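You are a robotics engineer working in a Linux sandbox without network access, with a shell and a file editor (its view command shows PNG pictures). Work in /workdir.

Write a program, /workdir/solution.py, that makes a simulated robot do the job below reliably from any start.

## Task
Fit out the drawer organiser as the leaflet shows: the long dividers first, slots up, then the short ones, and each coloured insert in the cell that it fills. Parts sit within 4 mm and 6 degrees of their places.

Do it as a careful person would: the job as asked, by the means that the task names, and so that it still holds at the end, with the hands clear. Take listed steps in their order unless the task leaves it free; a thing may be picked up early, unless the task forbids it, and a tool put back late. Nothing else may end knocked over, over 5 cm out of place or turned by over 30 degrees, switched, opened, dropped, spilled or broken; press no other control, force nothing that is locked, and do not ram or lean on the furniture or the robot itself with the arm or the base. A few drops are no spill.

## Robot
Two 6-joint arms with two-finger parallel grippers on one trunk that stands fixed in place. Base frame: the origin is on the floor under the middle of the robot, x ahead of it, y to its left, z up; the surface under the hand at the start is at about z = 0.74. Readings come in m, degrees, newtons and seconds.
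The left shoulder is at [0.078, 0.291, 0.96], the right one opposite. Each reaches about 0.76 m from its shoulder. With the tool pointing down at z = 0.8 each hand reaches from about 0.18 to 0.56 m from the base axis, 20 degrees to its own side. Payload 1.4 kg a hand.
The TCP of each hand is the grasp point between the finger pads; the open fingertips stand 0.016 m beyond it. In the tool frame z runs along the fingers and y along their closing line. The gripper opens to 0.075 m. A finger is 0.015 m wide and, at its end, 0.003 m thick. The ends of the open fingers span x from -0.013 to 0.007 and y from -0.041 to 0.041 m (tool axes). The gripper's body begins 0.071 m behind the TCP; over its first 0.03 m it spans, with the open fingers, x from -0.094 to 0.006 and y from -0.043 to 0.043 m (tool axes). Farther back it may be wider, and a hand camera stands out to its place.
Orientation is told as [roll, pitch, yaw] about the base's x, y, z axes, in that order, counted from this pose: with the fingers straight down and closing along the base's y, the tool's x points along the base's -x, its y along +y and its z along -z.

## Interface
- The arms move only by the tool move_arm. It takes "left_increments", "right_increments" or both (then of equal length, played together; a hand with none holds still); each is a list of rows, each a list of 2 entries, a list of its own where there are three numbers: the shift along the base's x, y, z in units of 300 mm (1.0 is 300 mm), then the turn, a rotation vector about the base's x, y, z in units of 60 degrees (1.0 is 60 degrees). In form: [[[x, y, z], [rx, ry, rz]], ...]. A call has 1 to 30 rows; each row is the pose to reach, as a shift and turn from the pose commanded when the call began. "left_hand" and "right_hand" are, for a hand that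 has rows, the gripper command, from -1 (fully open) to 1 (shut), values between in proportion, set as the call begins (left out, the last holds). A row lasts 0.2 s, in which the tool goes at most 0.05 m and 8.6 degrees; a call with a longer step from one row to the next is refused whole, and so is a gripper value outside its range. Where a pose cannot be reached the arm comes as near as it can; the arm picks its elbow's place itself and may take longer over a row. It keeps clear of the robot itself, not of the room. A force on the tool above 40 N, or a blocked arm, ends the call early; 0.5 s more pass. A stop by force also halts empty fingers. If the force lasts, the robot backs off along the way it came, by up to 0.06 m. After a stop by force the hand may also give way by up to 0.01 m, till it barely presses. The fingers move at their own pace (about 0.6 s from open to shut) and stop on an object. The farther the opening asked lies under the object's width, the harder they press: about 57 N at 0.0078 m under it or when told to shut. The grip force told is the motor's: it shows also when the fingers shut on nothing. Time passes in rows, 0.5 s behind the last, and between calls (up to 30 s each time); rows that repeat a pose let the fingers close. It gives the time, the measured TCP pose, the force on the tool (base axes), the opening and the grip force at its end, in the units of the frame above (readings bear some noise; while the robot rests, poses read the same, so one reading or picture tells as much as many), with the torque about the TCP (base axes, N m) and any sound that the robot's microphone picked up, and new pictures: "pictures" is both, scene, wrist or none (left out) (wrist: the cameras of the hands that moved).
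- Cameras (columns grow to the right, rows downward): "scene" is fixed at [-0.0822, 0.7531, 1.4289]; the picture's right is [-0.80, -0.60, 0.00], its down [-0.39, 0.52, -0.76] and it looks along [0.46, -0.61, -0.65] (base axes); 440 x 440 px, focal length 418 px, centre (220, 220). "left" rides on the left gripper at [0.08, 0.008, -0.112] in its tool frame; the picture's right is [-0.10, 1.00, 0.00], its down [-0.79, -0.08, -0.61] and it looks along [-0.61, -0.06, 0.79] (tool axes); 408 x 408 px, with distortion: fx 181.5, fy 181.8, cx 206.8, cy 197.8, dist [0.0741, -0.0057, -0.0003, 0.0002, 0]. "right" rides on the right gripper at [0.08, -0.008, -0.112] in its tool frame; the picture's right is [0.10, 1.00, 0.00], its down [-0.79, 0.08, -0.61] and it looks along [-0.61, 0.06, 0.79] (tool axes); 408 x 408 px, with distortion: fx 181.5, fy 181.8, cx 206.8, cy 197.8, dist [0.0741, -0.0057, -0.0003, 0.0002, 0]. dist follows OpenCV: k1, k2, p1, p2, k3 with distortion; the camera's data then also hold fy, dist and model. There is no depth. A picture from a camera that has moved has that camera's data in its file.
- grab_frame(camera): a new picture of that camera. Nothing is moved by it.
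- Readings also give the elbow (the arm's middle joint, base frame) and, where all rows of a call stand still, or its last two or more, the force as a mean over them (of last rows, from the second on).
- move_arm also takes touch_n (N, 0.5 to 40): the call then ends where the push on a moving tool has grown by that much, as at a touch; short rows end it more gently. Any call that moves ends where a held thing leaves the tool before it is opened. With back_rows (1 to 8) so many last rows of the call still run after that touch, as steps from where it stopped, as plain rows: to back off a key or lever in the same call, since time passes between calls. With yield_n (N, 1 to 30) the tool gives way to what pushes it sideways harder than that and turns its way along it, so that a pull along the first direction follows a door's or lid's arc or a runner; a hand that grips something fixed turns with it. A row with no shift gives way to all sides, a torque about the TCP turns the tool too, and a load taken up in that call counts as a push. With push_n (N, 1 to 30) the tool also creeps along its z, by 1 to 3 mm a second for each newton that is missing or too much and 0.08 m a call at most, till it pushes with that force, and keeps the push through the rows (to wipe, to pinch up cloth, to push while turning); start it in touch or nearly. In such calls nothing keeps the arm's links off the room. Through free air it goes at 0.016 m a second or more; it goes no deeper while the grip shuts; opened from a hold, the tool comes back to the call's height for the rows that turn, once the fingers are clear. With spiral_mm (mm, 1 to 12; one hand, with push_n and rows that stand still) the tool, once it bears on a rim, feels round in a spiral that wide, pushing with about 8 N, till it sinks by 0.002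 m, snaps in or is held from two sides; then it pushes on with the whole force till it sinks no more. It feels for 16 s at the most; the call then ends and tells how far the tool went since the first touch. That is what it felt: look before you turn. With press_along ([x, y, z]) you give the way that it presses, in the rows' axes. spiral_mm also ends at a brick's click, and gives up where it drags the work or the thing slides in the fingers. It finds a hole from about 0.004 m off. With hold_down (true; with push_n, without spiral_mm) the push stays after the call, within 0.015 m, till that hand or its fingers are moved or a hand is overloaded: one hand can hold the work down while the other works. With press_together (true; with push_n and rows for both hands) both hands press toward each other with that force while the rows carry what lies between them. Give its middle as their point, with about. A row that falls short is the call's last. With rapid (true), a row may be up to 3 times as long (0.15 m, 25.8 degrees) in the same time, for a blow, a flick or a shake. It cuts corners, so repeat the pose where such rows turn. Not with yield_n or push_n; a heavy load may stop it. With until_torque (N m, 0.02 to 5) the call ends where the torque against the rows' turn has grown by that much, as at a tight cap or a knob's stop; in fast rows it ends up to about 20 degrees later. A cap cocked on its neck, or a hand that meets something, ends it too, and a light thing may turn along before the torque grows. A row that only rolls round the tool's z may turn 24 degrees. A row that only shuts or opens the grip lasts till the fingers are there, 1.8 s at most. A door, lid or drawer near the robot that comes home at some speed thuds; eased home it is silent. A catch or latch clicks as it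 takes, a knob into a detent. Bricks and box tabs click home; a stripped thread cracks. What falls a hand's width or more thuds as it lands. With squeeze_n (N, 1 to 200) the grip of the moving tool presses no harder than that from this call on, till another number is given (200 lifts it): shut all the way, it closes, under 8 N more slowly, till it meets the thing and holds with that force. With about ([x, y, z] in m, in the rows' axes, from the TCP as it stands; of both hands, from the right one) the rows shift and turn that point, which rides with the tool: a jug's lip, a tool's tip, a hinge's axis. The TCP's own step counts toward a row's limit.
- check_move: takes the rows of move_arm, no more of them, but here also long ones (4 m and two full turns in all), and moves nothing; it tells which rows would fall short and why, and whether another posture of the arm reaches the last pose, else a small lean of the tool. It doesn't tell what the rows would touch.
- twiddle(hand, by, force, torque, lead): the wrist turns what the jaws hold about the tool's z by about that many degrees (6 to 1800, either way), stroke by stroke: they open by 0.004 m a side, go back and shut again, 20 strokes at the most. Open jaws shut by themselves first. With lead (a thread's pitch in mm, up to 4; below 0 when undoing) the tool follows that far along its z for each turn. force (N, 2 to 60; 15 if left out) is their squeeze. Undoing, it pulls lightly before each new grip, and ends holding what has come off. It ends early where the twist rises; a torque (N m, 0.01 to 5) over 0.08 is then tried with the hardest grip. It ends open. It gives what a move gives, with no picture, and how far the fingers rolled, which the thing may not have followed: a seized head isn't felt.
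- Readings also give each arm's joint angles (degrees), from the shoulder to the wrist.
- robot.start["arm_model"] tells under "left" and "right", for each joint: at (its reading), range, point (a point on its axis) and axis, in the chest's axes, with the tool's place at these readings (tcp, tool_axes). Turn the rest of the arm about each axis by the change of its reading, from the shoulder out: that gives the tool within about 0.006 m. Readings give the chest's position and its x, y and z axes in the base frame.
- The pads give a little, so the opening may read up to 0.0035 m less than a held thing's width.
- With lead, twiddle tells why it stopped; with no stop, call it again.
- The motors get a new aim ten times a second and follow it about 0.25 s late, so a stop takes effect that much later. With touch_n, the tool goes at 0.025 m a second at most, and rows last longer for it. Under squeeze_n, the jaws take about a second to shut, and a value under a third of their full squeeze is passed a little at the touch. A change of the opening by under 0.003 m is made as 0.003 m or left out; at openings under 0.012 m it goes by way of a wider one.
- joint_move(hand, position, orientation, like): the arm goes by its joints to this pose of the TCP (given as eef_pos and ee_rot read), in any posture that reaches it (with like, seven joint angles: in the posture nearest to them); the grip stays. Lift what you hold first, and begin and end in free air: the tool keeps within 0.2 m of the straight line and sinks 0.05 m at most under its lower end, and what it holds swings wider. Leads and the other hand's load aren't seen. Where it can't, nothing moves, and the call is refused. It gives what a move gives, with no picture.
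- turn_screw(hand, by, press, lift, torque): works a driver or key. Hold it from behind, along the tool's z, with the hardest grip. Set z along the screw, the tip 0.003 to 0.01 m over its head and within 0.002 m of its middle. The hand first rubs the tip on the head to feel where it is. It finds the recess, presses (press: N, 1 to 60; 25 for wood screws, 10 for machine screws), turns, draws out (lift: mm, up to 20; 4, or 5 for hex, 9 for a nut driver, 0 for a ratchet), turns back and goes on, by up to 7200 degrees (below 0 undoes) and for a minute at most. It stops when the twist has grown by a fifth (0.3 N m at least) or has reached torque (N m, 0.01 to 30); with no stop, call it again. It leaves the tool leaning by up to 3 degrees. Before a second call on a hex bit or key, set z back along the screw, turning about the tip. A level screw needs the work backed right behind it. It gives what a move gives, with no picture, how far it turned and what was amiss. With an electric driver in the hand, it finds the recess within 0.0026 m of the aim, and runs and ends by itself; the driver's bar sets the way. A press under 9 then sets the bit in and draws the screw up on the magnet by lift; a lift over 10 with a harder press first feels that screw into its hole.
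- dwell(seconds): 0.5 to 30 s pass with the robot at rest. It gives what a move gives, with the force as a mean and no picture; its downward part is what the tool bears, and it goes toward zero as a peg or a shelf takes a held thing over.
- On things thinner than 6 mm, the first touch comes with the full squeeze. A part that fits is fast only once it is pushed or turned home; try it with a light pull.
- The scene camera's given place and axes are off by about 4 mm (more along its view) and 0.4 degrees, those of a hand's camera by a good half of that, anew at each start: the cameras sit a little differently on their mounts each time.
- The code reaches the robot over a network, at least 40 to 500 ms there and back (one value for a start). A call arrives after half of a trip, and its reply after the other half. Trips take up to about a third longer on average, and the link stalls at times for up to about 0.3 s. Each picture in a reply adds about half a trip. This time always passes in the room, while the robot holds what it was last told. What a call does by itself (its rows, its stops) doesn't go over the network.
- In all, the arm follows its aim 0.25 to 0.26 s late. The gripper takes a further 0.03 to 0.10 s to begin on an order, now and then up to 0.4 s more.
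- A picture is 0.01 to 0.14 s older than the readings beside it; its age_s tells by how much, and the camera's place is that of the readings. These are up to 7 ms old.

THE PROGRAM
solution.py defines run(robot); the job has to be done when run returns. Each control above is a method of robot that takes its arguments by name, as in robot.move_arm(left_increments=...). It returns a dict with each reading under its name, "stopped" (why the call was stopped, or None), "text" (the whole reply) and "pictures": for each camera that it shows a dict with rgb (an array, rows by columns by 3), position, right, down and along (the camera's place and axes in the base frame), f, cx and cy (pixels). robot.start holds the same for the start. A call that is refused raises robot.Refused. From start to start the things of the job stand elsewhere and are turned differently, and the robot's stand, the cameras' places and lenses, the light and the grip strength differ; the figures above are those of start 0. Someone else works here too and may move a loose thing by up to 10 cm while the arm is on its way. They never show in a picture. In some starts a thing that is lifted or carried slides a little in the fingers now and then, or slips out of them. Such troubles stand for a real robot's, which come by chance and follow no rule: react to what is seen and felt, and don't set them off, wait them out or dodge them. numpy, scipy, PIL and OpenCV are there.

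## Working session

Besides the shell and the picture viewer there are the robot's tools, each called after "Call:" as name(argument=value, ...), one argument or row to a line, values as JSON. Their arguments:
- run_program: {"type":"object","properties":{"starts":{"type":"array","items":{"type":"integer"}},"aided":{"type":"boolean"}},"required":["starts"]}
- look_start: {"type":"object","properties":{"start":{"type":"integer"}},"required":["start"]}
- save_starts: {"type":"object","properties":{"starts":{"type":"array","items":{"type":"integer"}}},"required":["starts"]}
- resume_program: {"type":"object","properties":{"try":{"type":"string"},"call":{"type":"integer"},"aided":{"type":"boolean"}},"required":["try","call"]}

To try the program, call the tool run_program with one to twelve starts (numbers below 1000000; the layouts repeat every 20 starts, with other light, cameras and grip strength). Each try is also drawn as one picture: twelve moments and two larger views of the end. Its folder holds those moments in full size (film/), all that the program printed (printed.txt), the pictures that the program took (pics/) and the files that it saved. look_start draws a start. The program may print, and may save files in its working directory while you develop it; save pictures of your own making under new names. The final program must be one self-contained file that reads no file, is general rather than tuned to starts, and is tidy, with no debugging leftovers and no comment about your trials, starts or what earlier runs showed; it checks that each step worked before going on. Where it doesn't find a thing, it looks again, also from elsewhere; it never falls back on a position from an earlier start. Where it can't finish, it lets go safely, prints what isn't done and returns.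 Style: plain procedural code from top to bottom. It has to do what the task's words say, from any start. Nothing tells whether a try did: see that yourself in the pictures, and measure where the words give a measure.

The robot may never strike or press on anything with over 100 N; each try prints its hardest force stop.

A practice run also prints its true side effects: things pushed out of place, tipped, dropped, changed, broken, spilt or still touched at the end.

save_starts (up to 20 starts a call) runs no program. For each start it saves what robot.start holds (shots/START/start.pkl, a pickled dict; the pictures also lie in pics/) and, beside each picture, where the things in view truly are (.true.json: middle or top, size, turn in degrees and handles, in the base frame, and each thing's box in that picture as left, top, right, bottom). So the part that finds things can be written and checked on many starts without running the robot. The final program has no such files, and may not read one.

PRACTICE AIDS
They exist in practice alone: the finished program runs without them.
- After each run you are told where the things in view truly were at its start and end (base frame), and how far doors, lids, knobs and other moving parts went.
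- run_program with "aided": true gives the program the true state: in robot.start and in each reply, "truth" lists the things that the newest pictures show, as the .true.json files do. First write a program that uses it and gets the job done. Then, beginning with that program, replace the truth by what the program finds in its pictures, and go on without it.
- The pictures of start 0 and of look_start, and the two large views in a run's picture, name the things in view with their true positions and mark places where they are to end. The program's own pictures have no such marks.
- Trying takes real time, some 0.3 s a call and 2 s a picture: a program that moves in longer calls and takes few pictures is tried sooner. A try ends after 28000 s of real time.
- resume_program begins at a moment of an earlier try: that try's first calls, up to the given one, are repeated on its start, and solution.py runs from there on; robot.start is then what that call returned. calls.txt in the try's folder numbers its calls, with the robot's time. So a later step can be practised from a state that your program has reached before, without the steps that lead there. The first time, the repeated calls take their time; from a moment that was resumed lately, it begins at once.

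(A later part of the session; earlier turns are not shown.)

```bash
cd /workdir && cat src/f_motion.py src/g_find.py
```

```text
# ---------------------------------------------------------------- moving

TIPS = np.array([(0, 0, 0.016), (0.02, 0, 0), (-0.02, 0, 0)])


def note(w, reply, mover):
    """Take in a reply's readings; the noise on those of an arm that stood still is left out."""
    for hand in HANDS:
        arm, pose = w.arms[hand], reading_pose(reply, hand)
        arm.opening = reply[hand + "_opening"]
        change = to_twist(invert(tool_pose(hand, arm.q)) @ pose)
        if hand == mover or length(change[:3]) > 0.002 or length(change[3:]) > np.radians(0.5):
            note_joints(w, hand, joints_of(reply, hand))


def strides(hand, aims):
    """How many full rows each step along these joint angles is worth."""
    poses = tool_pose(hand, aims)
    steps = to_twist(invert(poses[:-1]) @ poses[1:])
    return 1e-9 + np.maximum.reduce([length(steps[:, :3]) / 0.04, np.degrees(length(steps[:, 3:])) / 7,
                                     np.abs(np.diff(aims, axis=0)).max(1) / 8])


def in_rows(hand, aims, pace):
    """Cut a path of joint angles into rows that begin and end gently."""
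    fine = np.vstack([np.linspace(a, b, 40) for a, b in zip(aims, aims[1:])])
    gone = np.r_[0, np.cumsum(strides(hand, fine))] / pace
    count = int(np.ceil(gone[-1] + min(1.5, 2 * gone[-1])))
    speeds = np.minimum(1, 0.4 * np.minimum(np.arange(count) + 1.5, count - np.arange(count)))
    marks = gone[-1] * np.cumsum(speeds) / speeds.sum()
    return np.stack([np.interp(marks, gone, joint) for joint in fine.T], -1)


def is_tight(w, hand, aims):
    """Whether the robot may find these joint angles too near their ends, its trunk or the other arm."""
    opening, other = w.arms[hand].opening, w.arms[OTHER[hand]]
    return (room_in_joints(aims).min() < 3 or arm_gap(arm_balls(w, hand, aims, opening, truly=False), TRUNK).min() < 0.02
            or arms_gap(w, hand, aims, opening, other.aim, other.opening).min() < 0.03)


def play(w, hand, aims, **options):
    """Command these joint angles row by row; returns why the robot cut the move short, if it did."""
    arm = w.arms[hand]
    aims = np.vstack([arm.aim, np.clip(aims, LOWEST + 0.7, HIGHEST - 0.7)])
    counts = np.ceil(strides(hand, aims) / 1.15).astype(int)
    aims = np.vstack([np.linspace(a, b, count + 1)[1:] for a, b, count in zip(aims, aims[1:], counts)])
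    for first in range(0, len(aims), 22):
        before, poses = tool_pose(hand, arm.aim), tool_pose(hand, aims[first:first + 22])
        shifts = (poses[:, :3, 3] - before[:3, 3]) / 0.3
        turns = np.degrees(to_twist(poses @ invert(before))[:, 3:]) / 60
        rows = {hand + "_increments": np.stack([shifts, turns], 1).tolist()}
        if is_tight(w, hand, aims[first:first + 22]) and "fall short" in w.robot.check_move(**rows)["text"]:
            return "out of reach"
        reply = w.robot.move_arm(**rows, **options)
        stop = reply["stopped"] or ("out of reach" if "out of reach" in reply["text"] else None)
        arm.aim = joints_of(reply, hand) if stop else aims[first:first + 22][-1]
        note(w, reply, hand)
        if stop:
            return stop
    return None


def follow(w, hand, path, pace=1.0):
    """Take the joints along a path; each joint's command leads it by as much as friction holds it back."""
    arm = w.arms[hand]
    at = arm.q + arm.slack
    rows = in_rows(hand, [at, *path], pace)
    away = np.abs(rows - at) > STILL
    way = np.sign(rows - at)[away.argmax(0), range(6)] * away.any(0)
    idle, aims = np.clip(arm.aim - at, *arm.leads), []
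    for row in [at] * 2 * (pace < 1) + list(rows):
        way = np.where(np.abs(row - at) > STILL, np.sign(row - at), way)
        at = np.where(np.sign(row - at) == way, row, at)
        aims.append(at + np.select([way < 0, way > 0], arm.leads, idle))
    stop = play(w, hand, np.array(aims))
    if stop:
        if "left the tool" not in stop:
            shun(w, hand, path[-1])
        raise Trouble(f"the {hand} arm was stopped: {stop}")


def shun(w, hand, q):
    """From now on, plans keep away from this posture."""
    w.arms[hand].shunned = np.vstack([w.arms[hand].shunned, q])
    w.tables.clear()


def motors(w, hand, pose):
    return motors_for(hand, pose, w.mean[w.arms[hand].slot])


def travel(w, hand, goal):
    """Go to these joint angles by a clear way; the other arm makes room if it has to."""
    if room_in_joints(goal) < 0:
        raise Trouble(f"the {hand} arm cannot reach")
    crowded = arms_gap(w, hand, goal, READY, w.arms[OTHER[hand]].q, READY) < 0.04
    path = find_path(w, hand, goal)
    if (crowded or path is None or clearance(w, hand, goal) < 0) and not children(w, OTHER[hand]):
        follow(w, OTHER[hand], find_path(w, OTHER[hand], HOME) or [w.arms[OTHER[hand]].q])
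        path = find_path(w, hand, goal)
    if path is None:
        raise Trouble(f"no clear way for the {hand} arm")
    follow(w, hand, path)


def go_home(w, hand):
    if not children(w, hand):
        travel(w, hand, HOME)


def glide(w, hand, *poses, pace=0.5):
    """Take the tool straight to one pose after the other."""
    path = np.vstack([motors(w, hand, a @ from_twist(np.linspace(0, 1, 7)[1:, None] * to_twist(invert(a) @ b)))
                      for a, b in zip([pose_of(w, hand), *poses], poses)])
    if room_in_joints(path).min() < -2:
        raise Trouble(f"the {hand} arm cannot reach")
    follow(w, hand, path, pace)


def nudge(w, hand, pose, pace=0.1):
    """Glide through free air, and learn from the miss how far each joint's command has to lead."""
    arm, goal = w.arms[hand], motors(w, hand, pose)
    step = goal - arm.q - arm.slack
    glide(w, hand, pose, pace=pace)
    arm.leads += 0.5 * (goal - arm.q - arm.slack) * [step < -STILL, step > STILL]
    arm.leads = np.sort(np.clip(arm.leads, LEADS - 1, LEADS + 1), 0)


def settle(w, hand, pose, tolerance, tries):
    """Nudge the tool till its fingertips are where this pose puts them."""
    for _ in range(tries):
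        if tip_miss(pose_of(w, hand), pose) < tolerance:
            break
        nudge(w, hand, pose, pace=0.25)


def tip_miss(pose, goal):
    return length(carry(pose, TIPS) - carry(goal, TIPS)).max()


def set_jaws(w, hand, opening, squeeze=200):
    """Open the jaws this wide, or shut them with 0."""
    arm = w.arms[hand]
    before = arm.opening
    play(w, hand, np.array([arm.aim] * 2), squeeze_n=squeeze, **{hand + "_hand": max(-1.0, 1 - 2 * opening / 0.075)})
    if 0 < opening < min(before, arm.opening) - 0.005:
        set_jaws(w, hand, before)
        raise Trouble(f"something is between the {hand} fingers")


def relax(w, hand):
    """The arm stays where it is, but no longer pushes."""
    arm = w.arms[hand]
    play(w, hand, np.array([arm.q + arm.slack] * 2))


def lift(w, hand, rise, pace=0.5):
    """Raise the tool; an arm that is stretched too far for that draws it in as well."""
    pose = pose_of(w, hand)
    ways = shift(*np.outer((shoulder(hand) - pose[:3, 3])[:2], [0, 0.02, 0.05, 0.1]), rise) @ pose
    glide(w, hand, ways[np.argmax(room_in_joints(motors(w, hand, ways)) > 0)], pace=pace)


def reset_aim(w, hand):
    """Moves count from the last command, which a stop leaves in doubt: a move by the joints sets it anew."""
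    arm = w.arms[hand]
    pose = tool_pose(hand, arm.q)
    try:
        reply = w.robot.joint_move(hand=hand, position=pose[:3, 3].tolist(), like=np.insert(arm.q, 2, 0).tolist(),
                                   orientation=Rotation.from_matrix((pose @ DOWN)[:3, :3]).as_euler("xyz", degrees=True).tolist())
    except w.robot.Refused:
        return
    arm.aim, arm.leads = arm.q, LEADS.copy()
    note(w, reply, hand)


# ---------------------------------------------------------------- finding things

PLAN_STEP = 0.004
PLAN = np.stack(np.meshgrid(np.arange(0.1, 0.9, PLAN_STEP), np.arange(-0.8, 0.8, PLAN_STEP), indexing="ij"), -1)


def floor_plan(view, colour, heights):
    """Over the table: 1 where a block of this colour may stand, -1 where none can, 0 where the picture doesn't tell."""
    in_front = sum(view.colours[other] for other in INSERTS if other != colour)
    verdict, plans = view.free * np.clip(2 * view.colours[colour] - 1 + 0.8 * in_front, -1, 1), []
    for z in heights:
        seen = carry(invert(view.camera), np.dstack([PLAN, np.full(PLAN.shape[:2], z)]))
        pixels = project(view.lens, seen)
        plans.append((seen[..., 2] > 0.03) * pick_pixels(verdict, pixels))
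    return np.min(plans, 0).astype(np.float32)


def guesses(view, shape, others):
    """The likeliest poses for a shape that stands on the table, by its colour alone."""
    low, high = shape.bounds
    plan = floor_plan(view, shape.colour, (TABLE + 0.008, TABLE + max(0.008, high[2] - low[2] - 0.002)))
    for pose, boxes in others:
        if pose[2, 3] < TABLE + 0.005:
            plan[(np.abs((PLAN - pose[:2, 3]) @ pose[:2, :2]) < boxes[:, 1, :2].max(0)).all(-1)] = -1
    rim = 0.012
    reach = int((length(high[:2]) + 2 * rim) / PLAN_STEP)
    cells = np.stack(np.meshgrid(*[np.arange(-reach, reach + 1) * PLAN_STEP] * 2, indexing="ij"), -1)
    yaws = np.arange(0, 180, 3 if high[:2].max() > 0.1 else 7.5)
    scores = []
    for yaw in yaws:
        beyond = (np.abs(cells @ turn("z", yaw)[:2, :2]) - high[:2]).max(-1)
        inside, around = ramp(-beyond, -0.002, 0.002), (beyond > 0.002) & (beyond < rim)
        kernel = inside / inside.sum() - 0.3 * around / around.sum()
        scores.append(cv2.filter2D(plan, -1, kernel.astype(np.float32), borderType=cv2.BORDER_CONSTANT))
    best, which, poses = np.max(scores, 0), np.argmax(scores, 0), []
    while len(poses) < 4 and best.max() > 0.35:
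        cell = np.unravel_index(best.argmax(), best.shape)
        poses.append(shift(*PLAN[cell], TABLE - low[2]) @ turn("z", yaws[which[cell]]))
        best[length(PLAN - PLAN[cell]) < 0.035] = 0
    return poses


def framed(view, thing, pose):
    """How much of a thing at this pose from the camera lies in the picture."""
    return pick_pixels(view.free, project(view.lens, carry(pose, thing.shape.skin))[None]).mean()


def locate(w, view, thing, least=0.42):
    """Search the whole picture for a thing that stands on the table, and place it anew if it is there."""
    before, best = (thing.pose, thing.parent, w.mean.copy(), w.cov.copy()), None
    group, big = [thing] + children(w, thing), thing.name not in INSERTS
    others = things_about(w, but=group)
    anywhere = doubt_about(spread([50, 50, 0.01], [0.01, 0.01, 15]) if big else spread([50, 50, 8], [8, 8, 15]))
    near_guess = np.diag((spread([20, 20, 8], [2, 2, 4]) if big else spread(8, 6)) ** -2)
    for guess in guesses(view, thing.shape, others):
        for pose in guess @ turn("z", [0, 180 if big else 90]):
            if big and thing.last is not None and pose[:3, 0] @ thing.last[:3, 0] < 0:
                continue
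            if not big and box_gap(part_balls(thing, pose), others) < -0.005:
                continue
            put(w, thing, pose, anywhere)
            start, cov = expect(w, view.hand, thing)
            match = match_edges(w, view, group, start, np.linalg.inv(np.linalg.inv(cov) + near_guess))
            if match and match.quality > least and (best is None or match.merit > best[0].merit):
                best = match, pose
    thing.pose, thing.parent, w.mean, w.cov = before
    if best is None or big and (best[0].merit < 30 or framed(view, thing, best[0].pose) < 0.6):
        return False
    thing.votes = 0
    put(w, thing, best[1], anywhere)
    learn(w, view, thing, best[0])
    return True


def leeway(w, thing):
    """How far a thing may have been nudged, or may have slid in the fingers."""
    if is_held(thing):
        return doubt_about(spread([6, 0.5, 8], [0.5, 5, 0.5]), invert(within(w, thing, thing.parent)))
    if thing.name in ("case", "rack"):
        return doubt_about(spread([6, 6, 0], [0, 0, 2]))
    if thing.parent is w.rack:
        return doubt_about(spread([6, 0.5, 0.3], [1.5, 0.1, 0.2]))
    return doubt_about(spread(4, 3))


def recognise(w, view, thing, suspect=False, but=None):
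    """Learn from a thing's edges, also if it was moved: True if it is seen, False if not, None if it is out of view."""
    if not is_found(thing):
        return None
    group = [thing] + [child for child in children(w, thing) if child is not but and child.name not in INSERTS]
    start, cov = expect(w, view.hand, thing)
    match = match_edges(w, view, group, start, cov)
    if match is None:
        return None
    plain = match.edges.weights.sum() > 25
    if plain and (suspect or match.quality < 0.5):
        edge_on = is_held(thing) and thing.name in DIVIDER and abs(invert(start)[1, 3]) < 0.25 * length(start[:3, 3])
        doubt = doubt_about(spread([0, 0.5, 0], [0.5, 0, 0.5])) if edge_on else leeway(w, thing)
        wide = match_edges(w, view, group, start, cov + doubt)
        if wide and wide.quality > 0.42 and wide.merit > match.merit + 2 + 0.05 * match.score:
            loosen(w, thing, doubt)
            match = wide
    if plain and match.quality < 0.5 and thing.parent is None and lean(pose_of(w, thing)) < 25 and thing.name not in DIVIDER:
        thing.last = pose_of(w, thing)
        if locate(w, view, thing, least=max(0.42, match.quality + 0.12)):
            return True
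    if match.quality < (0.2 if thing.parent == view.hand else 0.35):
        return False if plain else None
    learn(w, view, thing, match)
    return True


def check_direction(w, view, thing):
    """Inserts look much alike from all sides, the other things from both ends: keep the way that the pictures favour."""
    other_way, doubt = (turn("z", 90), leeway(w, thing)) if thing.name in INSERTS else (turn("z", 180), 0)
    start, cov = expect(w, view.hand, thing)
    kept, turned = (match_edges(w, view, [thing], pose, cov + doubt) for pose in (start, start @ other_way))
    if not (kept and turned and max(kept.quality, turned.quality) > 0.35):
        return
    thing.votes += max(kept.score, turned.score) * (kept.quality - turned.quality) / max(kept.quality, turned.quality)
    if thing.votes < -2:
        change = np.eye(len(w.mean))
        change[thing.slot, thing.slot] = np.kron(np.eye(2), other_way[:3, :3].T)
        thing.votes, thing.pose, w.mean, w.cov = -thing.votes, thing.pose @ other_way, change @ w.mean, change @ w.cov @ change.T
        loosen(w, thing, doubt)
        learn(w, view, thing, turned)


def snap(w, hand):
    w.arms[hand].visited.append(w.arms[hand].q)
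    return make_view(w, hand, w.robot.grab_frame(camera=hand)["pictures"][hand])


def view_worth(w, hand, q, thing):
    """How much pictures from these joint angles would tell about a thing's pose."""
    arm = w.arms[hand]
    chosen = w.random.permutation(len(thing.shape.points))[:70]
    points, tangents = thing.shape.points[chosen], thing.shape.tangents[chosen]
    poses = invert(true_pose(hand, q, w.mean[arm.slot]) @ arm.mount) @ pose_of(w, thing)
    seen = carry(poses, points)
    distance = length(seen)
    weights = (seen[..., 2] > 0.05) * pick_pixels(cv2.erode(free_pixels(w, hand, arm.opening), np.ones((21, 21))), project(arm.lens, seen))
    centres, radii = standing_balls(w, OTHER[hand])
    centres = carry(poses @ invert(pose_of(w, thing)), centres)
    weights *= ~hidden(seen, centres, radii) * thing.shape.weights[chosen]
    across = np.cross(seen @ poses[:, :3, :3] / distance[..., None], tangents)
    slopes = np.concatenate([across, np.cross(points, across)], -1) * spread(2, 1) / (distance[..., None] + 0.1) / 0.006
    information = np.swapaxes(slopes * weights[..., None], 1, 2) @ slopes
    return np.linalg.slogdet(np.eye(6) + information)[1] + 12 * weights.sum(1) / thing.shape.weights[chosen].sum()


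def go_and_see(w, hand, things, keep_off=(), nearest=0.13):
    """Take a camera to a new place from which it sees these things well, clear of some postures of the other arm."""
    arm, draw = w.arms[hand], lambda low, high: w.random.uniform(low, high, 6000)
    poses = turn("z", draw(-180, 180)) @ turn("y", draw(-55, 15)) @ turn("x", draw(-35, 35)) @ DOWN
    rays = np.stack([draw(-0.4, 0.4), draw(-0.7, -0.2), draw(1, 1)], -1)
    targets = carry(arm.mount, rays * (draw(nearest, 0.45) / length(rays))[:, None])
    poses[:, :3, 3] = pose_of(w, things[0])[:3, 3] - (poses[:, :3, :3] @ targets[..., None])[..., 0]
    steep = -(poses[:, :3, :3] @ (rays @ arm.mount[:3, :3].T)[..., None])[:, 2, 0] / length(rays) > (0.25 if is_held(things[0]) else 0.6)
    q = motors(w, hand, poses[steep & (poses[:, 2, 3] > TABLE + 0.1)])
    q = q[ease(hand, q, w.mean[arm.slot]) > 7][:700]
    q = q[clearance(w, hand, q) > 0.03]
    for posture in keep_off:
        q = q[arms_gap(w, hand, q, arm.opening, posture, READY) > 0.025]
    if len(q):
        worth = sum(view_worth(w, hand, q, thing) / (1 + 2 * i) for i, thing in enumerate(things)) - 0.01 * length(q - arm.q)
        worth -= sum(3 * np.exp(-(length(q - before) / 50) ** 2) for before in arm.visited[-5:])
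        for goal in q[np.argsort(-worth)[:6]]:
            path = find_path(w, hand, goal)
            if path:
                follow(w, hand, path)
                return snap(w, hand)
    return None


LOOKOUTS = ((0.36, 0.30, 0, -15), (0.36, 0.10, -20, -15), (0.50, 0.36, 0, -25), (0.28, 0.32, 0, -5), (0.42, 0.25, 60, -15),
            (0.34, 0.46, 20, -15), (0.42, 0.25, -70, -15), (0.42, 0.0, -50, -15), (0.30, 0.05, -70, -5), (0.45, 0.5, -30, -20))


def lookouts(w, hand):
    """Pictures from one place after another, high above the table."""
    for x, y, yaw, pitch in LOOKOUTS + w.random.normal(0, min(1, w.troubles), np.shape(LOOKOUTS)) * (0.03, 0.03, 10, 4):
        goal = motors(w, hand, shift(x, SIDE[hand] * y, 0.975) @ turn("z", SIDE[hand] * yaw) @ turn("y", pitch) @ DOWN)
        path = find_path(w, hand, goal) if room_in_joints(goal) > 3 and clearance(w, hand, goal) > 0.02 else None
        if path:
            follow(w, hand, path)
            yield snap(w, hand)


def search(w, hands, wanted):
    """Look over the table till these things are found."""
    for hand in hands:
        if all(is_found(thing) for thing in wanted):
            return
        for view in lookouts(w, hand):
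            for thing in (w.case, w.rack):
                recognise(w, view, thing)
            for thing in wanted:
                if not is_found(thing):
                    locate(w, view, thing)
            if all(is_found(thing) for thing in wanted):
                break
        go_home(w, hand)
    if not all(is_found(thing) for thing in wanted):
        raise Trouble("not found: " + ", ".join(thing.name for thing in wanted if not is_found(thing)))


def near_hand(pose):
    return "left" if pose[1, 3] > 0 else "right"


def calibrate(w):
    """Learn the arms' errors anew, and the places of the things with them, from views that frame them well."""
    standing = [thing for thing in [w.case, w.rack] + w.inserts if is_found(thing) and thing.parent is None]
    forget_arms(w)
    for thing in standing:
        loosen(w, thing, 8 * leeway(w, thing))
    for hand in HANDS:
        beside = [thing for thing in [w.rack] * 2 + standing[1:] if near_hand(pose_of(w, thing)) == hand]
        for target in [w.case] * 3 + beside:
            view = go_and_see(w, hand, [target]) if target.name not in INSERTS or target.votes < 10 else None
            for thing in standing:
                if view and recognise(w, view, thing) and (thing is target or thing.name in INSERTS):
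                    for part in children(w, thing) or [thing]:
                        if part.origin is None:
                            check_direction(w, view, part)
        go_home(w, hand)


def survey(w):
    """Find every thing, keep clear of the leaflet behind the case, and note the stretch of table that is in use."""
    forget_arms(w)
    for thing in [w.case, w.rack] + w.inserts:
        forget(w, thing)
    search(w, HANDS, [w.rack, w.case])
    rim = carry(pose_of(w, w.case), corners(w.case))
    w.furniture[3:] = [(shift(max(rim[:, 0].max() + 0.01, 0.57), rim[:, 1].mean(), TABLE) @ turn("y", 33), np.array([LEAFLET]))]
    search(w, HANDS[::-1], w.inserts)
    calibrate(w)
    feet = np.vstack([carry(pose_of(w, thing), corners(thing))[:, :2] for thing in w.things])
    w.area = np.array([feet.min(0), feet.max(0)])
```

```bash
cd /workdir && cat src/gg_hunt.py src/h_plan.py
```

```text
# ---------------------------------------------------------------- finding a part that has fallen

CUBE_TURNS = from_twist(np.c_[np.zeros((24, 3)), Rotation.create_group("O").as_rotvec()])
SLANTS = np.arange(8) * np.pi / 8


def clues(w, view, part):
    """Pixel by pixel: the distance to what is known, the part's colour, and edges of each slant that nothing explains."""
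    lens, size = view.lens, view.free.shape
    pixels = np.dstack(np.meshgrid(np.arange(size[1]), np.arange(size[0]))).reshape(-1, 1, 2) + 0.5
    matrix = np.array([[lens["f"], 0, lens["cx"]], [0, lens["fy"], lens["cy"]], [0, 0, 1]])
    rays = np.c_[cv2.undistortPoints(pixels, matrix, np.array(lens["dist"]))[:, 0], np.ones(len(pixels))]
    rays /= length(rays)[:, None]
    known = [(thing, invert(view.camera) @ pose_of(w, thing)) for thing in w.things if is_found(thing)]
    depth = nearest_hit([(pose, thing.shape) for thing, pose in known], rays).reshape(size)
    shaded = hidden(2 * rays, carry(invert(view.camera), view.other_arm[0]), view.other_arm[1]).reshape(size)
    colour = view.colours[part.shape.colour]
    credit = 1 if part.name in INSERTS else 0.3 * np.isinf(depth)

    explained = np.zeros((len(SLANTS), *size), np.uint8)
    for thing, pose in known:
        edges = visible_edges(w, view, [thing], pose)
        for pixel, normal in zip(project(lens, carry(pose, edges.points)), edges.normals):
            ends = np.round(pixel + np.outer((-3, 3), normal[::-1] * [1, -1])).astype(int).tolist()
            for layer in np.flatnonzero(np.abs(np.cos(SLANTS) * normal[0] + np.sin(SLANTS) * normal[1]) > 0.9):
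                cv2.line(explained[layer], *ends, 1, 3)
    slopes = [cv2.Sobel(view.rgb, -1, *order) / (4 * (view.rgb.mean(2, keepdims=True) + 40)) for order in ((1, 0), (0, 1))]
    lines = []
    for slant, old in zip(SLANTS, explained):
        across, along = (length(np.cos(a) * slopes[0] + np.sin(a) * slopes[1]) for a in (slant, slant + np.pi / 2))
        strength = np.maximum(across - 2 * along, 0) ** 2
        lines.append(strength / (strength + 0.08 ** 2) * (1 - old) * cv2.dilate(colour, np.ones((5, 5))) * view.free)
    return SimpleNamespace(view=view, depth=np.where(shaded | (view.free < 1), 0, depth),
                           colour=credit * colour - (1 - colour), lines=np.array(lines, np.float32))


def likeness(sights, part, poses, blur):
    """How well the outline of the part's box at each pose suits the clues, give or take this many pixels."""
    box = corners(part) - 0.001 * np.sign(corners(part))
    sides = [(a, b - a) for a in box for b in box if np.count_nonzero(b - a) == 1 and (b - a).sum() > 0.02]
    points, steps = np.concatenate([[(a + t * side, 0.001 * side / length(side))
                                     for t in np.linspace(0.1, 0.9, 1 + round(length(side) / 0.035))]
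                                    for a, side in sides]).swapaxes(0, 1).astype(np.float32)
    total = np.zeros(len(poses))
    for clue in sights:
        wide = np.array([cv2.dilate(layer, np.ones((blur + 1, blur + 1))) for layer in clue.lines])
        worth = np.array([cv2.GaussianBlur(layer, (0, 0), blur / 2) - cv2.blur(layer, (41, 41)) for layer in wide])
        worth += 0.5 * cv2.GaussianBlur(clue.colour.astype(np.float32), (0, 0), blur / 2)
        for first in range(0, len(poses), 5000):
            at = (invert(clue.view.camera) @ poses[first:first + 5000]).astype(np.float32)
            seen = carry(at, points)
            pixels = project(clue.view.lens, seen)
            way = project(clue.view.lens, carry(at, points + steps)) - pixels
            slant = np.round(np.arctan2(way[..., 0], -way[..., 1]) / SLANTS[1]).astype(int) % len(SLANTS)
            x, y = np.moveaxis(np.clip(np.round(pixels), 0, len(clue.depth) - 1).astype(int), -1, 0)
            total[first:first + 5000] += np.where(length(seen) < clue.depth[y, x] + 0.004, worth[slant, y, x], -0.05).mean(1)
    return total


def likely_poses(w, sights, part, centre):
    """Strew poses in which the part might lie, let the best climb, and return a few unlike ones."""
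    count, half = 100000, part.shape.bounds[1]
    wobble = w.random.normal(size=(count, 3)) * w.random.choice([0, 0.1, 0.4], (count, 1))
    faces = CUBE_TURNS[np.abs(CUBE_TURNS[:, 2, :3]) @ half < 0.05]
    poses = turn("z", w.random.uniform(-180, 180, count)) @ from_twist(np.c_[0 * wobble, wobble]) @ w.random.choice(faces, count)
    poses[:, :2, 3] = centre[:2] + w.random.normal(size=(count, 2)) * w.random.choice([0.03, 0.06, 0.12], (count, 1))
    poses[:, 2, 3] = TABLE + np.abs(poses[:, 2, :3]) @ half + w.random.choice([0, 0.009, 0.009, 0.025, 0.058], count)
    stride = np.r_[np.maximum(1, half / 0.05), [1 / np.delete(half, axis).max() for axis in range(3)]]
    for blur, keep in ((8, 1500), (4, 300), (2, 60)):
        poses = poses[np.argsort(-likeness(sights, part, poses, blur))]
        cells = np.round(np.c_[poses[:, :3, 3], np.abs(poses[:, :3, :3]) @ half] / 0.008)
        poses = poses[np.sort(np.unique(cells, axis=0, return_index=True)[1])[:keep]]
        for _ in range(6):
            size = (12000 // keep, len(poses), 6)
            draws = w.random.normal(size=size) * (w.random.random(size) < 0.5)
            tried = np.concatenate([poses[None], poses @ from_twist(0.0008 * blur * stride * draws)])
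            scores = likeness(sights, part, tried.reshape(-1, 4, 4), blur).reshape(-1, len(poses))
            poses = tried[scores.argmax(0), range(len(poses))]
    chosen = []
    for pose in poses[np.argsort(-scores.max(0))]:
        box = carry(pose, corners(part))
        if all(length(box[:, None] - carry(other, corners(part))).min(1).max() > 0.012 for other in chosen):
            chosen.append(pose)
    return chosen[:6]


def fit_views(w, views, part, pose):
    """Lay a part's edges on several pictures in turn."""
    for doubt in (doubt_about(spread(4, 5 * 0.03 / np.maximum(0.03, part.shape.bounds[1, [1, 0, 0]]))), doubt_about(spread(1, 1))):
        matches = []
        for view in views:
            put(w, part, pose, 0)
            match = match_edges(w, view, [part], invert(view.camera) @ pose, doubt + doubt_about(spread(0.7, 0.2)))
            matches += [match] if match else []
            if match and match.quality > 0.35:
                pose, doubt = view.camera @ match.pose, np.linalg.inv(np.linalg.inv(doubt) + 0.3 * match.information)
    put(w, part, None, 0)
    return SimpleNamespace(pose=pose, merit=sum(match.merit for match in matches), good=sum(match.quality > 0.42 for match in matches),
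                           quality=sum(match.score for match in matches) / (1 + sum(match.edges.weights.sum() for match in matches)))


def pin_down(w, sights, part, centre):
    """The best fit for a part that lies where it was before, or anyhow near this place; None if there is none."""
    half, solids = part.shape.bounds[1], w.furniture[:1] + things_about(w)
    alike = CUBE_TURNS[np.abs(np.abs(CUBE_TURNS[:, :3, :3]) @ half - half).max(1) < 0.006]
    poses = [pose for pose in (part.last, part.origin) if pose is not None]
    poses += [pose @ way for pose in likely_poses(w, sights, part, centre) for way in alike]
    fits = [fit_views(w, [clue.view for clue in sights], part, pose) for pose in poses]
    fits = [fit for fit in fits if fit.good >= 2 and box_gap(part_balls(part, fit.pose), solids) > -0.005]
    return max(fits, key=lambda fit: fit.merit, default=None)


def hunt(w, part):
    """Look for a lost part around its last place, then farther and farther from it."""
    for reach in (0, 0.04, 0.1, 0.15, 0.2):
        centre, sights = np.r_[part.last[:2, 3] + w.random.normal(0, reach, 2), TABLE + 0.03], []
        near = near_hand(shift(*centre))
        for hand in (near, near, near, OTHER[near]):
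            put(w, part, shift(*centre) @ turn("z", heading(part.last)), 0)
            try:
                view = go_and_see(w, hand, [part], nearest=0.24)
            finally:
                put(w, part, None, 0)
            if view:
                for thing in (w.case, w.rack):
                    recognise(w, view, thing)
                sights.append(clues(w, view, part))
        fit = pin_down(w, sights, part, centre) if len(sights) > 1 else None
        if fit and fit.quality > 0.5 - 0.4 * reach:
            put(w, part, fit.pose, doubt_about(spread(2, 2 * 0.03 / np.maximum(0.03, part.shape.bounds[1, [1, 0, 0]]))))
            part.votes = 0
            return
    raise Trouble(f"the {part.name} part cannot be found")


# ---------------------------------------------------------------- choosing grips

BACK_OFF = shift(z=-0.045)
LIFT = shift(z=0.078)
TILTS = (-48, -40, -32, -24, -14, 0, 14, 26)
SPARE = 0.02
HANDOVER_COST = 4
REGRIP_COST = 14
PULLS = np.array([0, 0.03, 0.045, 0.06, 0.08, 0.1])


def widths(part, grips):
    """How far the jaws stand apart in these grips: across the whole part, or across one wall."""
    closing = grips[..., :3, 1]
    wall = INSERT["wall"] if part.name in INSERTS else CASE["outer"][0] - CASE["inner"][0]
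    central = np.abs((grips[..., :3, 3] * closing).sum(-1)) < 0.012
    return np.where(central, 2 * part.shape.bounds[1][np.abs(closing).argmax(-1)], wall / 1000)


def open_for(part, grips, spare=SPARE):
    return np.minimum(widths(part, grips) + spare, 0.075)


def grips_at(part, spots, tilts):
    """Tool poses that come down each spot's z and close along its y, as far as the hand stays off the part."""
    grips = np.array([spot @ turn("z", flip) @ turn("y", tilt) @ DOWN for spot in spots for flip in (0, 180) for tilt in tilts])
    return grips[box_gap(hand_balls(grips, open_for(part, grips)), [(np.eye(4), part.shape.hull)]) > -0.001]


def stations(part, top_only):
    """Places along a divider, away from its ends and its slots."""
    slots = SHORT_PLACES if part.name == "long" else () if top_only else LONG_PLACES
    return [along / 1000 for along in range(-150, 151, 15)
            if abs(along) < DIVIDER[part.name] - 15 and all(abs(along - slot) > 12 for slot in slots)]


def usual_grips(part):
    """Tool poses in a part's frame that pinch its top edge."""
    if part.name in INSERTS:
        half = np.array(INSERTS[part.name][0]) / 1000 - INSERT["wall"] / 2000
        spots = [turn("z", 90 * wall) @ shift(along * (half[wall % 2] - 0.014), half[1 - wall % 2], INSERT["height"] / 1000 - 0.002)
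                 for wall in range(4) for along in (-1, -0.5, 0, 0.5, 1)]
    elif part.name == "case":
        half = np.add(CASE["outer"], CASE["inner"]) / 2000
        spots = [turn("z", 90 * wall) @ shift(along / 1000, half[1 - wall % 2], CASE["top"] / 1000 - 0.008)
                 for wall in range(4) for along in range(-75, 76, 15)]
    else:
        spots = [shift(along, 0, DIVIDER["height"] / 1000 - 0.016) for along in stations(part, True)]
    grips = grips_at(part, spots, TILTS)
    on_the_way = grips @ shift(z=-np.arange(0, 0.04, 0.005))[:, None]
    openings = np.broadcast_to(np.maximum(open_for(part, grips), READY), on_the_way.shape[:2])
    return grips[box_gap(hand_balls(on_the_way, openings), [(np.eye(4), part.shape.hull)]).min(0) > 0.0052]


def odd_grips(part):
    """Grips for a part that has fallen: an insert's body, a divider's very edge, or both edges of one that lies flat."""
    half = part.shape.bounds[1]
    if part.name in INSERTS:
        spots = [turn("z", wall) @ turn("y", around) @ shift(z=out) for wall, across in ((0, half[1]), (90, half[0]))
                 for around in range(0, 360, 45) for out in (0.005, 0.022) if across < 0.034]
        return grips_at(part, spots, (-15, 0, 15))
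    spots = [shift(along) @ turn("x", around) @ shift(z=out) for along in stations(part, False)
             for around, out in ((0, half[2]), (180, half[2]), (180, half[2] - 0.014), (90, 0.014), (-90, 0.014))]
    return grips_at(part, spots, (-30, -15, 0, 15))


def grip_cost(grips):
    """Grips near the middle and without much lean are the surest."""
    return (grips[..., 0, 3] ** 2 + grips[..., 1, 3] ** 2) / 0.075 ** 2 + (lean(grips @ DOWN) / 45) ** 2


def effort(w, hand, poses, solids, openings, least=0.0):
    """A cost for having the tool at each pose; endless where it can't be there."""
    q, cost = motors(w, hand, poses), np.full(poses.shape[:-2], np.inf)
    reached = room_in_joints(q) > 2
    q, openings = q[reached], np.broadcast_to(openings, reached.shape)[reached]
    gap = np.minimum(arm_gap(arm_balls(w, hand, q, openings), solids), arm_gap(arm_balls(w, hand, q, openings, truly=False), TRUNK))
    near = np.where(gap > least - 0.003, 6 * np.exp(np.minimum(least - gap, 0.003) / 0.002), np.inf)
    shunned = np.exp(-(length(q[:, None] - w.arms[hand].shunned) / 12) ** 2).sum(1)
    cost[reached] = 3 * np.exp((6 - ease(hand, q, w.mean[w.arms[hand].slot])) / 4) + near + 8 * shunned
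    return cost


def pick_costs(w, hand, part, grips):
    poses, solids = pose_of(w, part) @ grips, surroundings(w, but=[part])
    costs = [np.max([effort(w, hand, at, solids, open_for(part, grips, spare)) for at in (poses @ BACK_OFF, poses, LIFT @ poses)], 0)
             for spare in (SPARE, SPARE / 2)]
    return np.minimum(costs[0], costs[1] + 3)


def place_costs(w, hand, part, grips, goal):
    poses = shift(z=0.005 * (part.name in INSERTS)) @ pose_of(w, w.case) @ goal @ grips
    solids, openings = surroundings(w, but=[part]), open_for(part, grips, 0.012)
    return np.max([effort(w, hand, at, solids, openings) for at in (LIFT @ poses, poses, poses @ BACK_OFF)], 0) + grip_cost(grips)


def meeting_places(w):
    """Poses in front of the robot at which a part may change hands: some about upright, the others anyhow."""
    def draw(low, high):
        return w.random.uniform(low, high, 200)
    upright = (shift(draw(0.3, 0.46), draw(-0.1, 0.1), draw(0.88, 0.95)) @ turn("z", draw(-180, 180))
               @ turn("y", draw(-1, 1) ** 3 * 30) @ turn("x", draw(-1, 1) ** 3 * 30))
    anyhow = (shift(draw(0.34, 0.5), draw(-0.1, 0.1), draw(0.88, 1.0)) @ turn("z", draw(-180, 180))
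              @ turn("y", draw(-1, 1) ** 3 * 90) @ turn("x", draw(-180, 180)))
    return np.concatenate([upright, anyhow])


def hold_costs(w, hand, part, places, grips):
    solids = w.furniture + [(shift(z=0.08), np.array([TABLE_TOP]))]
    poses, openings = places[:, None] @ grips, open_for(part, grips)
    cost = np.maximum(*(effort(w, hand, at, solids, openings, least=0.013) for at in (poses, poses @ BACK_OFF)))
    cost += (lean(places)[:, None] / 120) ** 2
    return np.where(box_gap(part_balls(part, places), solids)[:, None] > 0.015, cost, np.inf).astype(np.float32)


def pair_costs(part, first, second):
    """A cost for two hands to hold one part at once, and to come and go."""
    def gaps(a, b):
        others = hand_balls(b, open_for(part, second))
        return np.array([ball_gap(hand_balls(grip, opening), others) for grip, opening in zip(a, open_for(part, first))])
    backs = shift(z=BACK_OFF[2, 3] * np.array([0.5, 1]))
    gap = np.min([gaps(first, second)] + [np.minimum(gaps(first @ back, second), gaps(first, second @ back)) for back in backs], 0)
    return np.where(gap > 0.015, 2 * np.exp((0.015 - gap) / 0.008), np.inf).astype(np.float32)


def handover_table(w, part):
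    if part.name not in w.tables:
        grips, places = usual_grips(part), meeting_places(w)
        w.tables[part.name] = SimpleNamespace(grips=grips, places=places, pairs=pair_costs(part, grips, grips),
                                              hold={hand: hold_costs(w, hand, part, places, grips) for hand in HANDS})
    return w.tables[part.name]


def plan_route(w, part, goal):
    """The least costs to bring a part to a goal with up to two handovers: for each hand and grip, and on taking it over."""
    table = handover_table(w, part)
    direct = {hand: place_costs(w, hand, part, table.grips, goal) for hand in HANDS}
    costs = direct
    for _ in range(2):
        takers = {hand: (table.hold[hand] + costs[hand] + 0.3 * grip_cost(table.grips) + HANDOVER_COST).astype(np.float32)
                  for hand in HANDS}
        costs = {hand: np.min([direct[hand]] + [hold + (table.pairs + taker).min(1) for hold, taker
                                                in zip(table.hold[hand], takers[OTHER[hand]]) if taker.min() < 50], 0)
                 for hand in HANDS}
    return SimpleNamespace(goal=goal, costs=costs, takers=takers)


def handover_costs(w, hand, part, grips, route):
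    """For each of these grips, each meeting place and each grip of the other hand, the cost from there on."""
    table = handover_table(w, part)
    return (hold_costs(w, hand, part, table.places, grips).T[:, :, None] + pair_costs(part, grips, table.grips)[:, None]
            + route.takers[OTHER[hand]])


def free_spots(w, part, count):
    """Upright poses with room all round, on the stretch of the table that is known to be there."""
    x, y = w.random.uniform(np.maximum(w.area[0] + 0.02, (0.24, -0.55)), np.minimum(w.area[1] - 0.02, 0.55), (count, 2)).T
    spots = shift(x, y, TABLE - part.shape.bounds[0, 2]) @ turn("z", w.random.uniform(-180, 180, count))
    return spots[box_gap(part_balls(part, spots), surroundings(w, but=[part])[1:]) > 0.012]


def spot_costs(w, hand, part, grips, spots):
    """A cost for each grip to set the part down at each spot."""
    poses, solids = spots @ grips[:, None], surroundings(w, but=[part])
    return np.max([effort(w, hand, at, solids, open_for(part, grips)[:, None]) for at in (LIFT @ poses, poses, poses @ BACK_OFF)], 0)


def plan_pick(w, part, route):
    """The cost, the hand and the grip for the best way to take a part up; an insert may be set down on its way."""
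    ways, grips, regrip = [], handover_table(w, part).grips, part.name in INSERTS
    for hand in HANDS:
        onward = np.minimum(route.costs[hand], REGRIP_COST + 2 * grip_cost(grips) if regrip else np.inf)
        costs = pick_costs(w, hand, part, grips) + 0.5 * grip_cost(grips) + onward
        ways.append((costs.min(), hand, grips[costs.argmin()]))
    for hand in HANDS if lean(pose_of(w, part)) > 25 or min(way[0] for way in ways) > 30 else ():
        grips = odd_grips(part)
        costs = pick_costs(w, hand, part, grips) + (grips[:, 0, 3] / 0.05) ** 2 + 4
        grips, costs = grips[np.argsort(costs)[:40]], np.sort(costs)[:40]
        onward = [place_costs(w, hand, part, grips, route.goal), handover_costs(w, hand, part, grips, route).min((1, 2))]
        if regrip:
            onward.append(REGRIP_COST + spot_costs(w, hand, part, grips, free_spots(w, part, 600)).min(1, initial=np.inf))
        costs += np.min(onward, 0)
        ways.append((costs.min(), hand, grips[costs.argmin()]))
    return min(ways, key=lambda way: way[0])


def plan_spot(w, part, route=None):
    """Where to set a held part down, if need be so that it can be taken from there along a route."""
    spots, grips = free_spots(w, part, 10000), handover_table(w, part).grips
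    costs = spot_costs(w, part.parent, part, invert(within(w, part, part.parent))[None], spots)[0]
    spots, costs = spots[costs < 40][:1500], costs[costs < 40][:1500]
    costs += length(spots[:, :3, 3] - pose_of(w, part)[:3, 3]) / 0.5
    if route and len(spots):
        best = {hand: np.argsort(route.costs[hand])[:16] for hand in HANDS}
        onward = [spot_costs(w, hand, part, grips[best[hand]], spots) + route.costs[hand][best[hand], None] for hand in HANDS]
        costs += np.minimum(np.min(onward, (0, 1)), 100)
    return spots[costs.argmin()] if len(spots) else None


def plan_onward(w, part, route):
    """For a held part: the cost from here on, and the place and the other hand's grip if it should change hands."""
    table, giver, taker = handover_table(w, part), part.parent, OTHER[part.parent]
    held = invert(within(w, part, giver))
    direct, costs = place_costs(w, giver, part, held[None], route.goal)[0], handover_costs(w, giver, part, held[None], route)[0]
    for index in np.argsort(costs, axis=None)[:1500]:
        place, taken = np.unravel_index(index, costs.shape)
        if not costs[place, taken] < direct:
            break
        both = table.places[place] @ np.array([[held, table.grips[taken]]] * 3)
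        both[1, 0], both[2, 1] = both[1, 0] @ BACK_OFF, both[2, 1] @ BACK_OFF
        if arms_gap(w, giver, motors(w, giver, both[:, 0]), open_for(part, held), motors(w, taker, both[:, 1]), READY).min() > 0.008:
            return costs[place, taken], (table.places[place], table.grips[taken])
    return direct, None


def plan_drag(w, step):
    """The cost, the hand and the grip for the best way to drag the case by this much."""
    grips, before = usual_grips(w.case), pose_of(w, w.case)
    after, riders = shift(*step) @ before, [w.case] + children(w, w.case)
    off_line = length(np.cross(grips[:, :3, 3] * [1, 1, 0] @ before[:3, :3].T, step / length(step)))
    solids = surroundings(w, but=riders) + [(after @ within(w, part, w.case), part.shape.hull) for part in riders[1:]]
    costs = np.array([pick_costs(w, hand, w.case, grips) + (off_line / 0.03) ** 2 + (lean(grips @ DOWN) / 30) ** 2
                      + sum(effort(w, hand, at, solids, READY) for at in (after @ grips, after @ grips @ BACK_OFF)) for hand in HANDS])
    costs[[bool(children(w, hand)) for hand in HANDS]] = np.inf
    hand, grip = np.unravel_index(costs.argmin(), costs.shape)
    return costs.min(), HANDS[hand], grips[grip]


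def plan_pull(w, seats):
    """How far the case should come toward the robot for the hands to reach these seats with ease."""
    home, others, totals = w.case.pose, things_about(w, but=[w.case] + children(w, w.case)), []
    parts = [w.kinds[seat.kind][0] for seat in seats]
    picks = {(part.name, hand): np.minimum(pick_costs(w, hand, part, handover_table(w, part).grips) - 1, REGRIP_COST)
             for part in parts for hand in HANDS if part.name in INSERTS and not is_held(part)}
    for pull in PULLS[PULLS <= max(0, min(0.13 - length(w.dragged), pose_of(w, w.case)[0, 3] - w.area[0, 0] - 0.06))]:
        w.case.pose = shift(-pull) @ home
        if pull and (min(totals) < 2 or box_gap(part_balls(w.case, pose_of(w, w.case)), others) < 0.005):
            break
        costs = [min((picks.get((part.name, hand), 0) + place_costs(w, hand, part, handover_table(w, part).grips, goal)).min()
                     for hand in HANDS for goal in seat.goals) for part, seat in zip(parts, seats)]
        totals.append(np.clip(costs, 2, 100).sum() - 2 * len(seats) + (2 + 20 * pull) * (pull > 0))
    w.case.pose = home
    return np.array([-PULLS[np.argmin(totals)], 0, 0])
```

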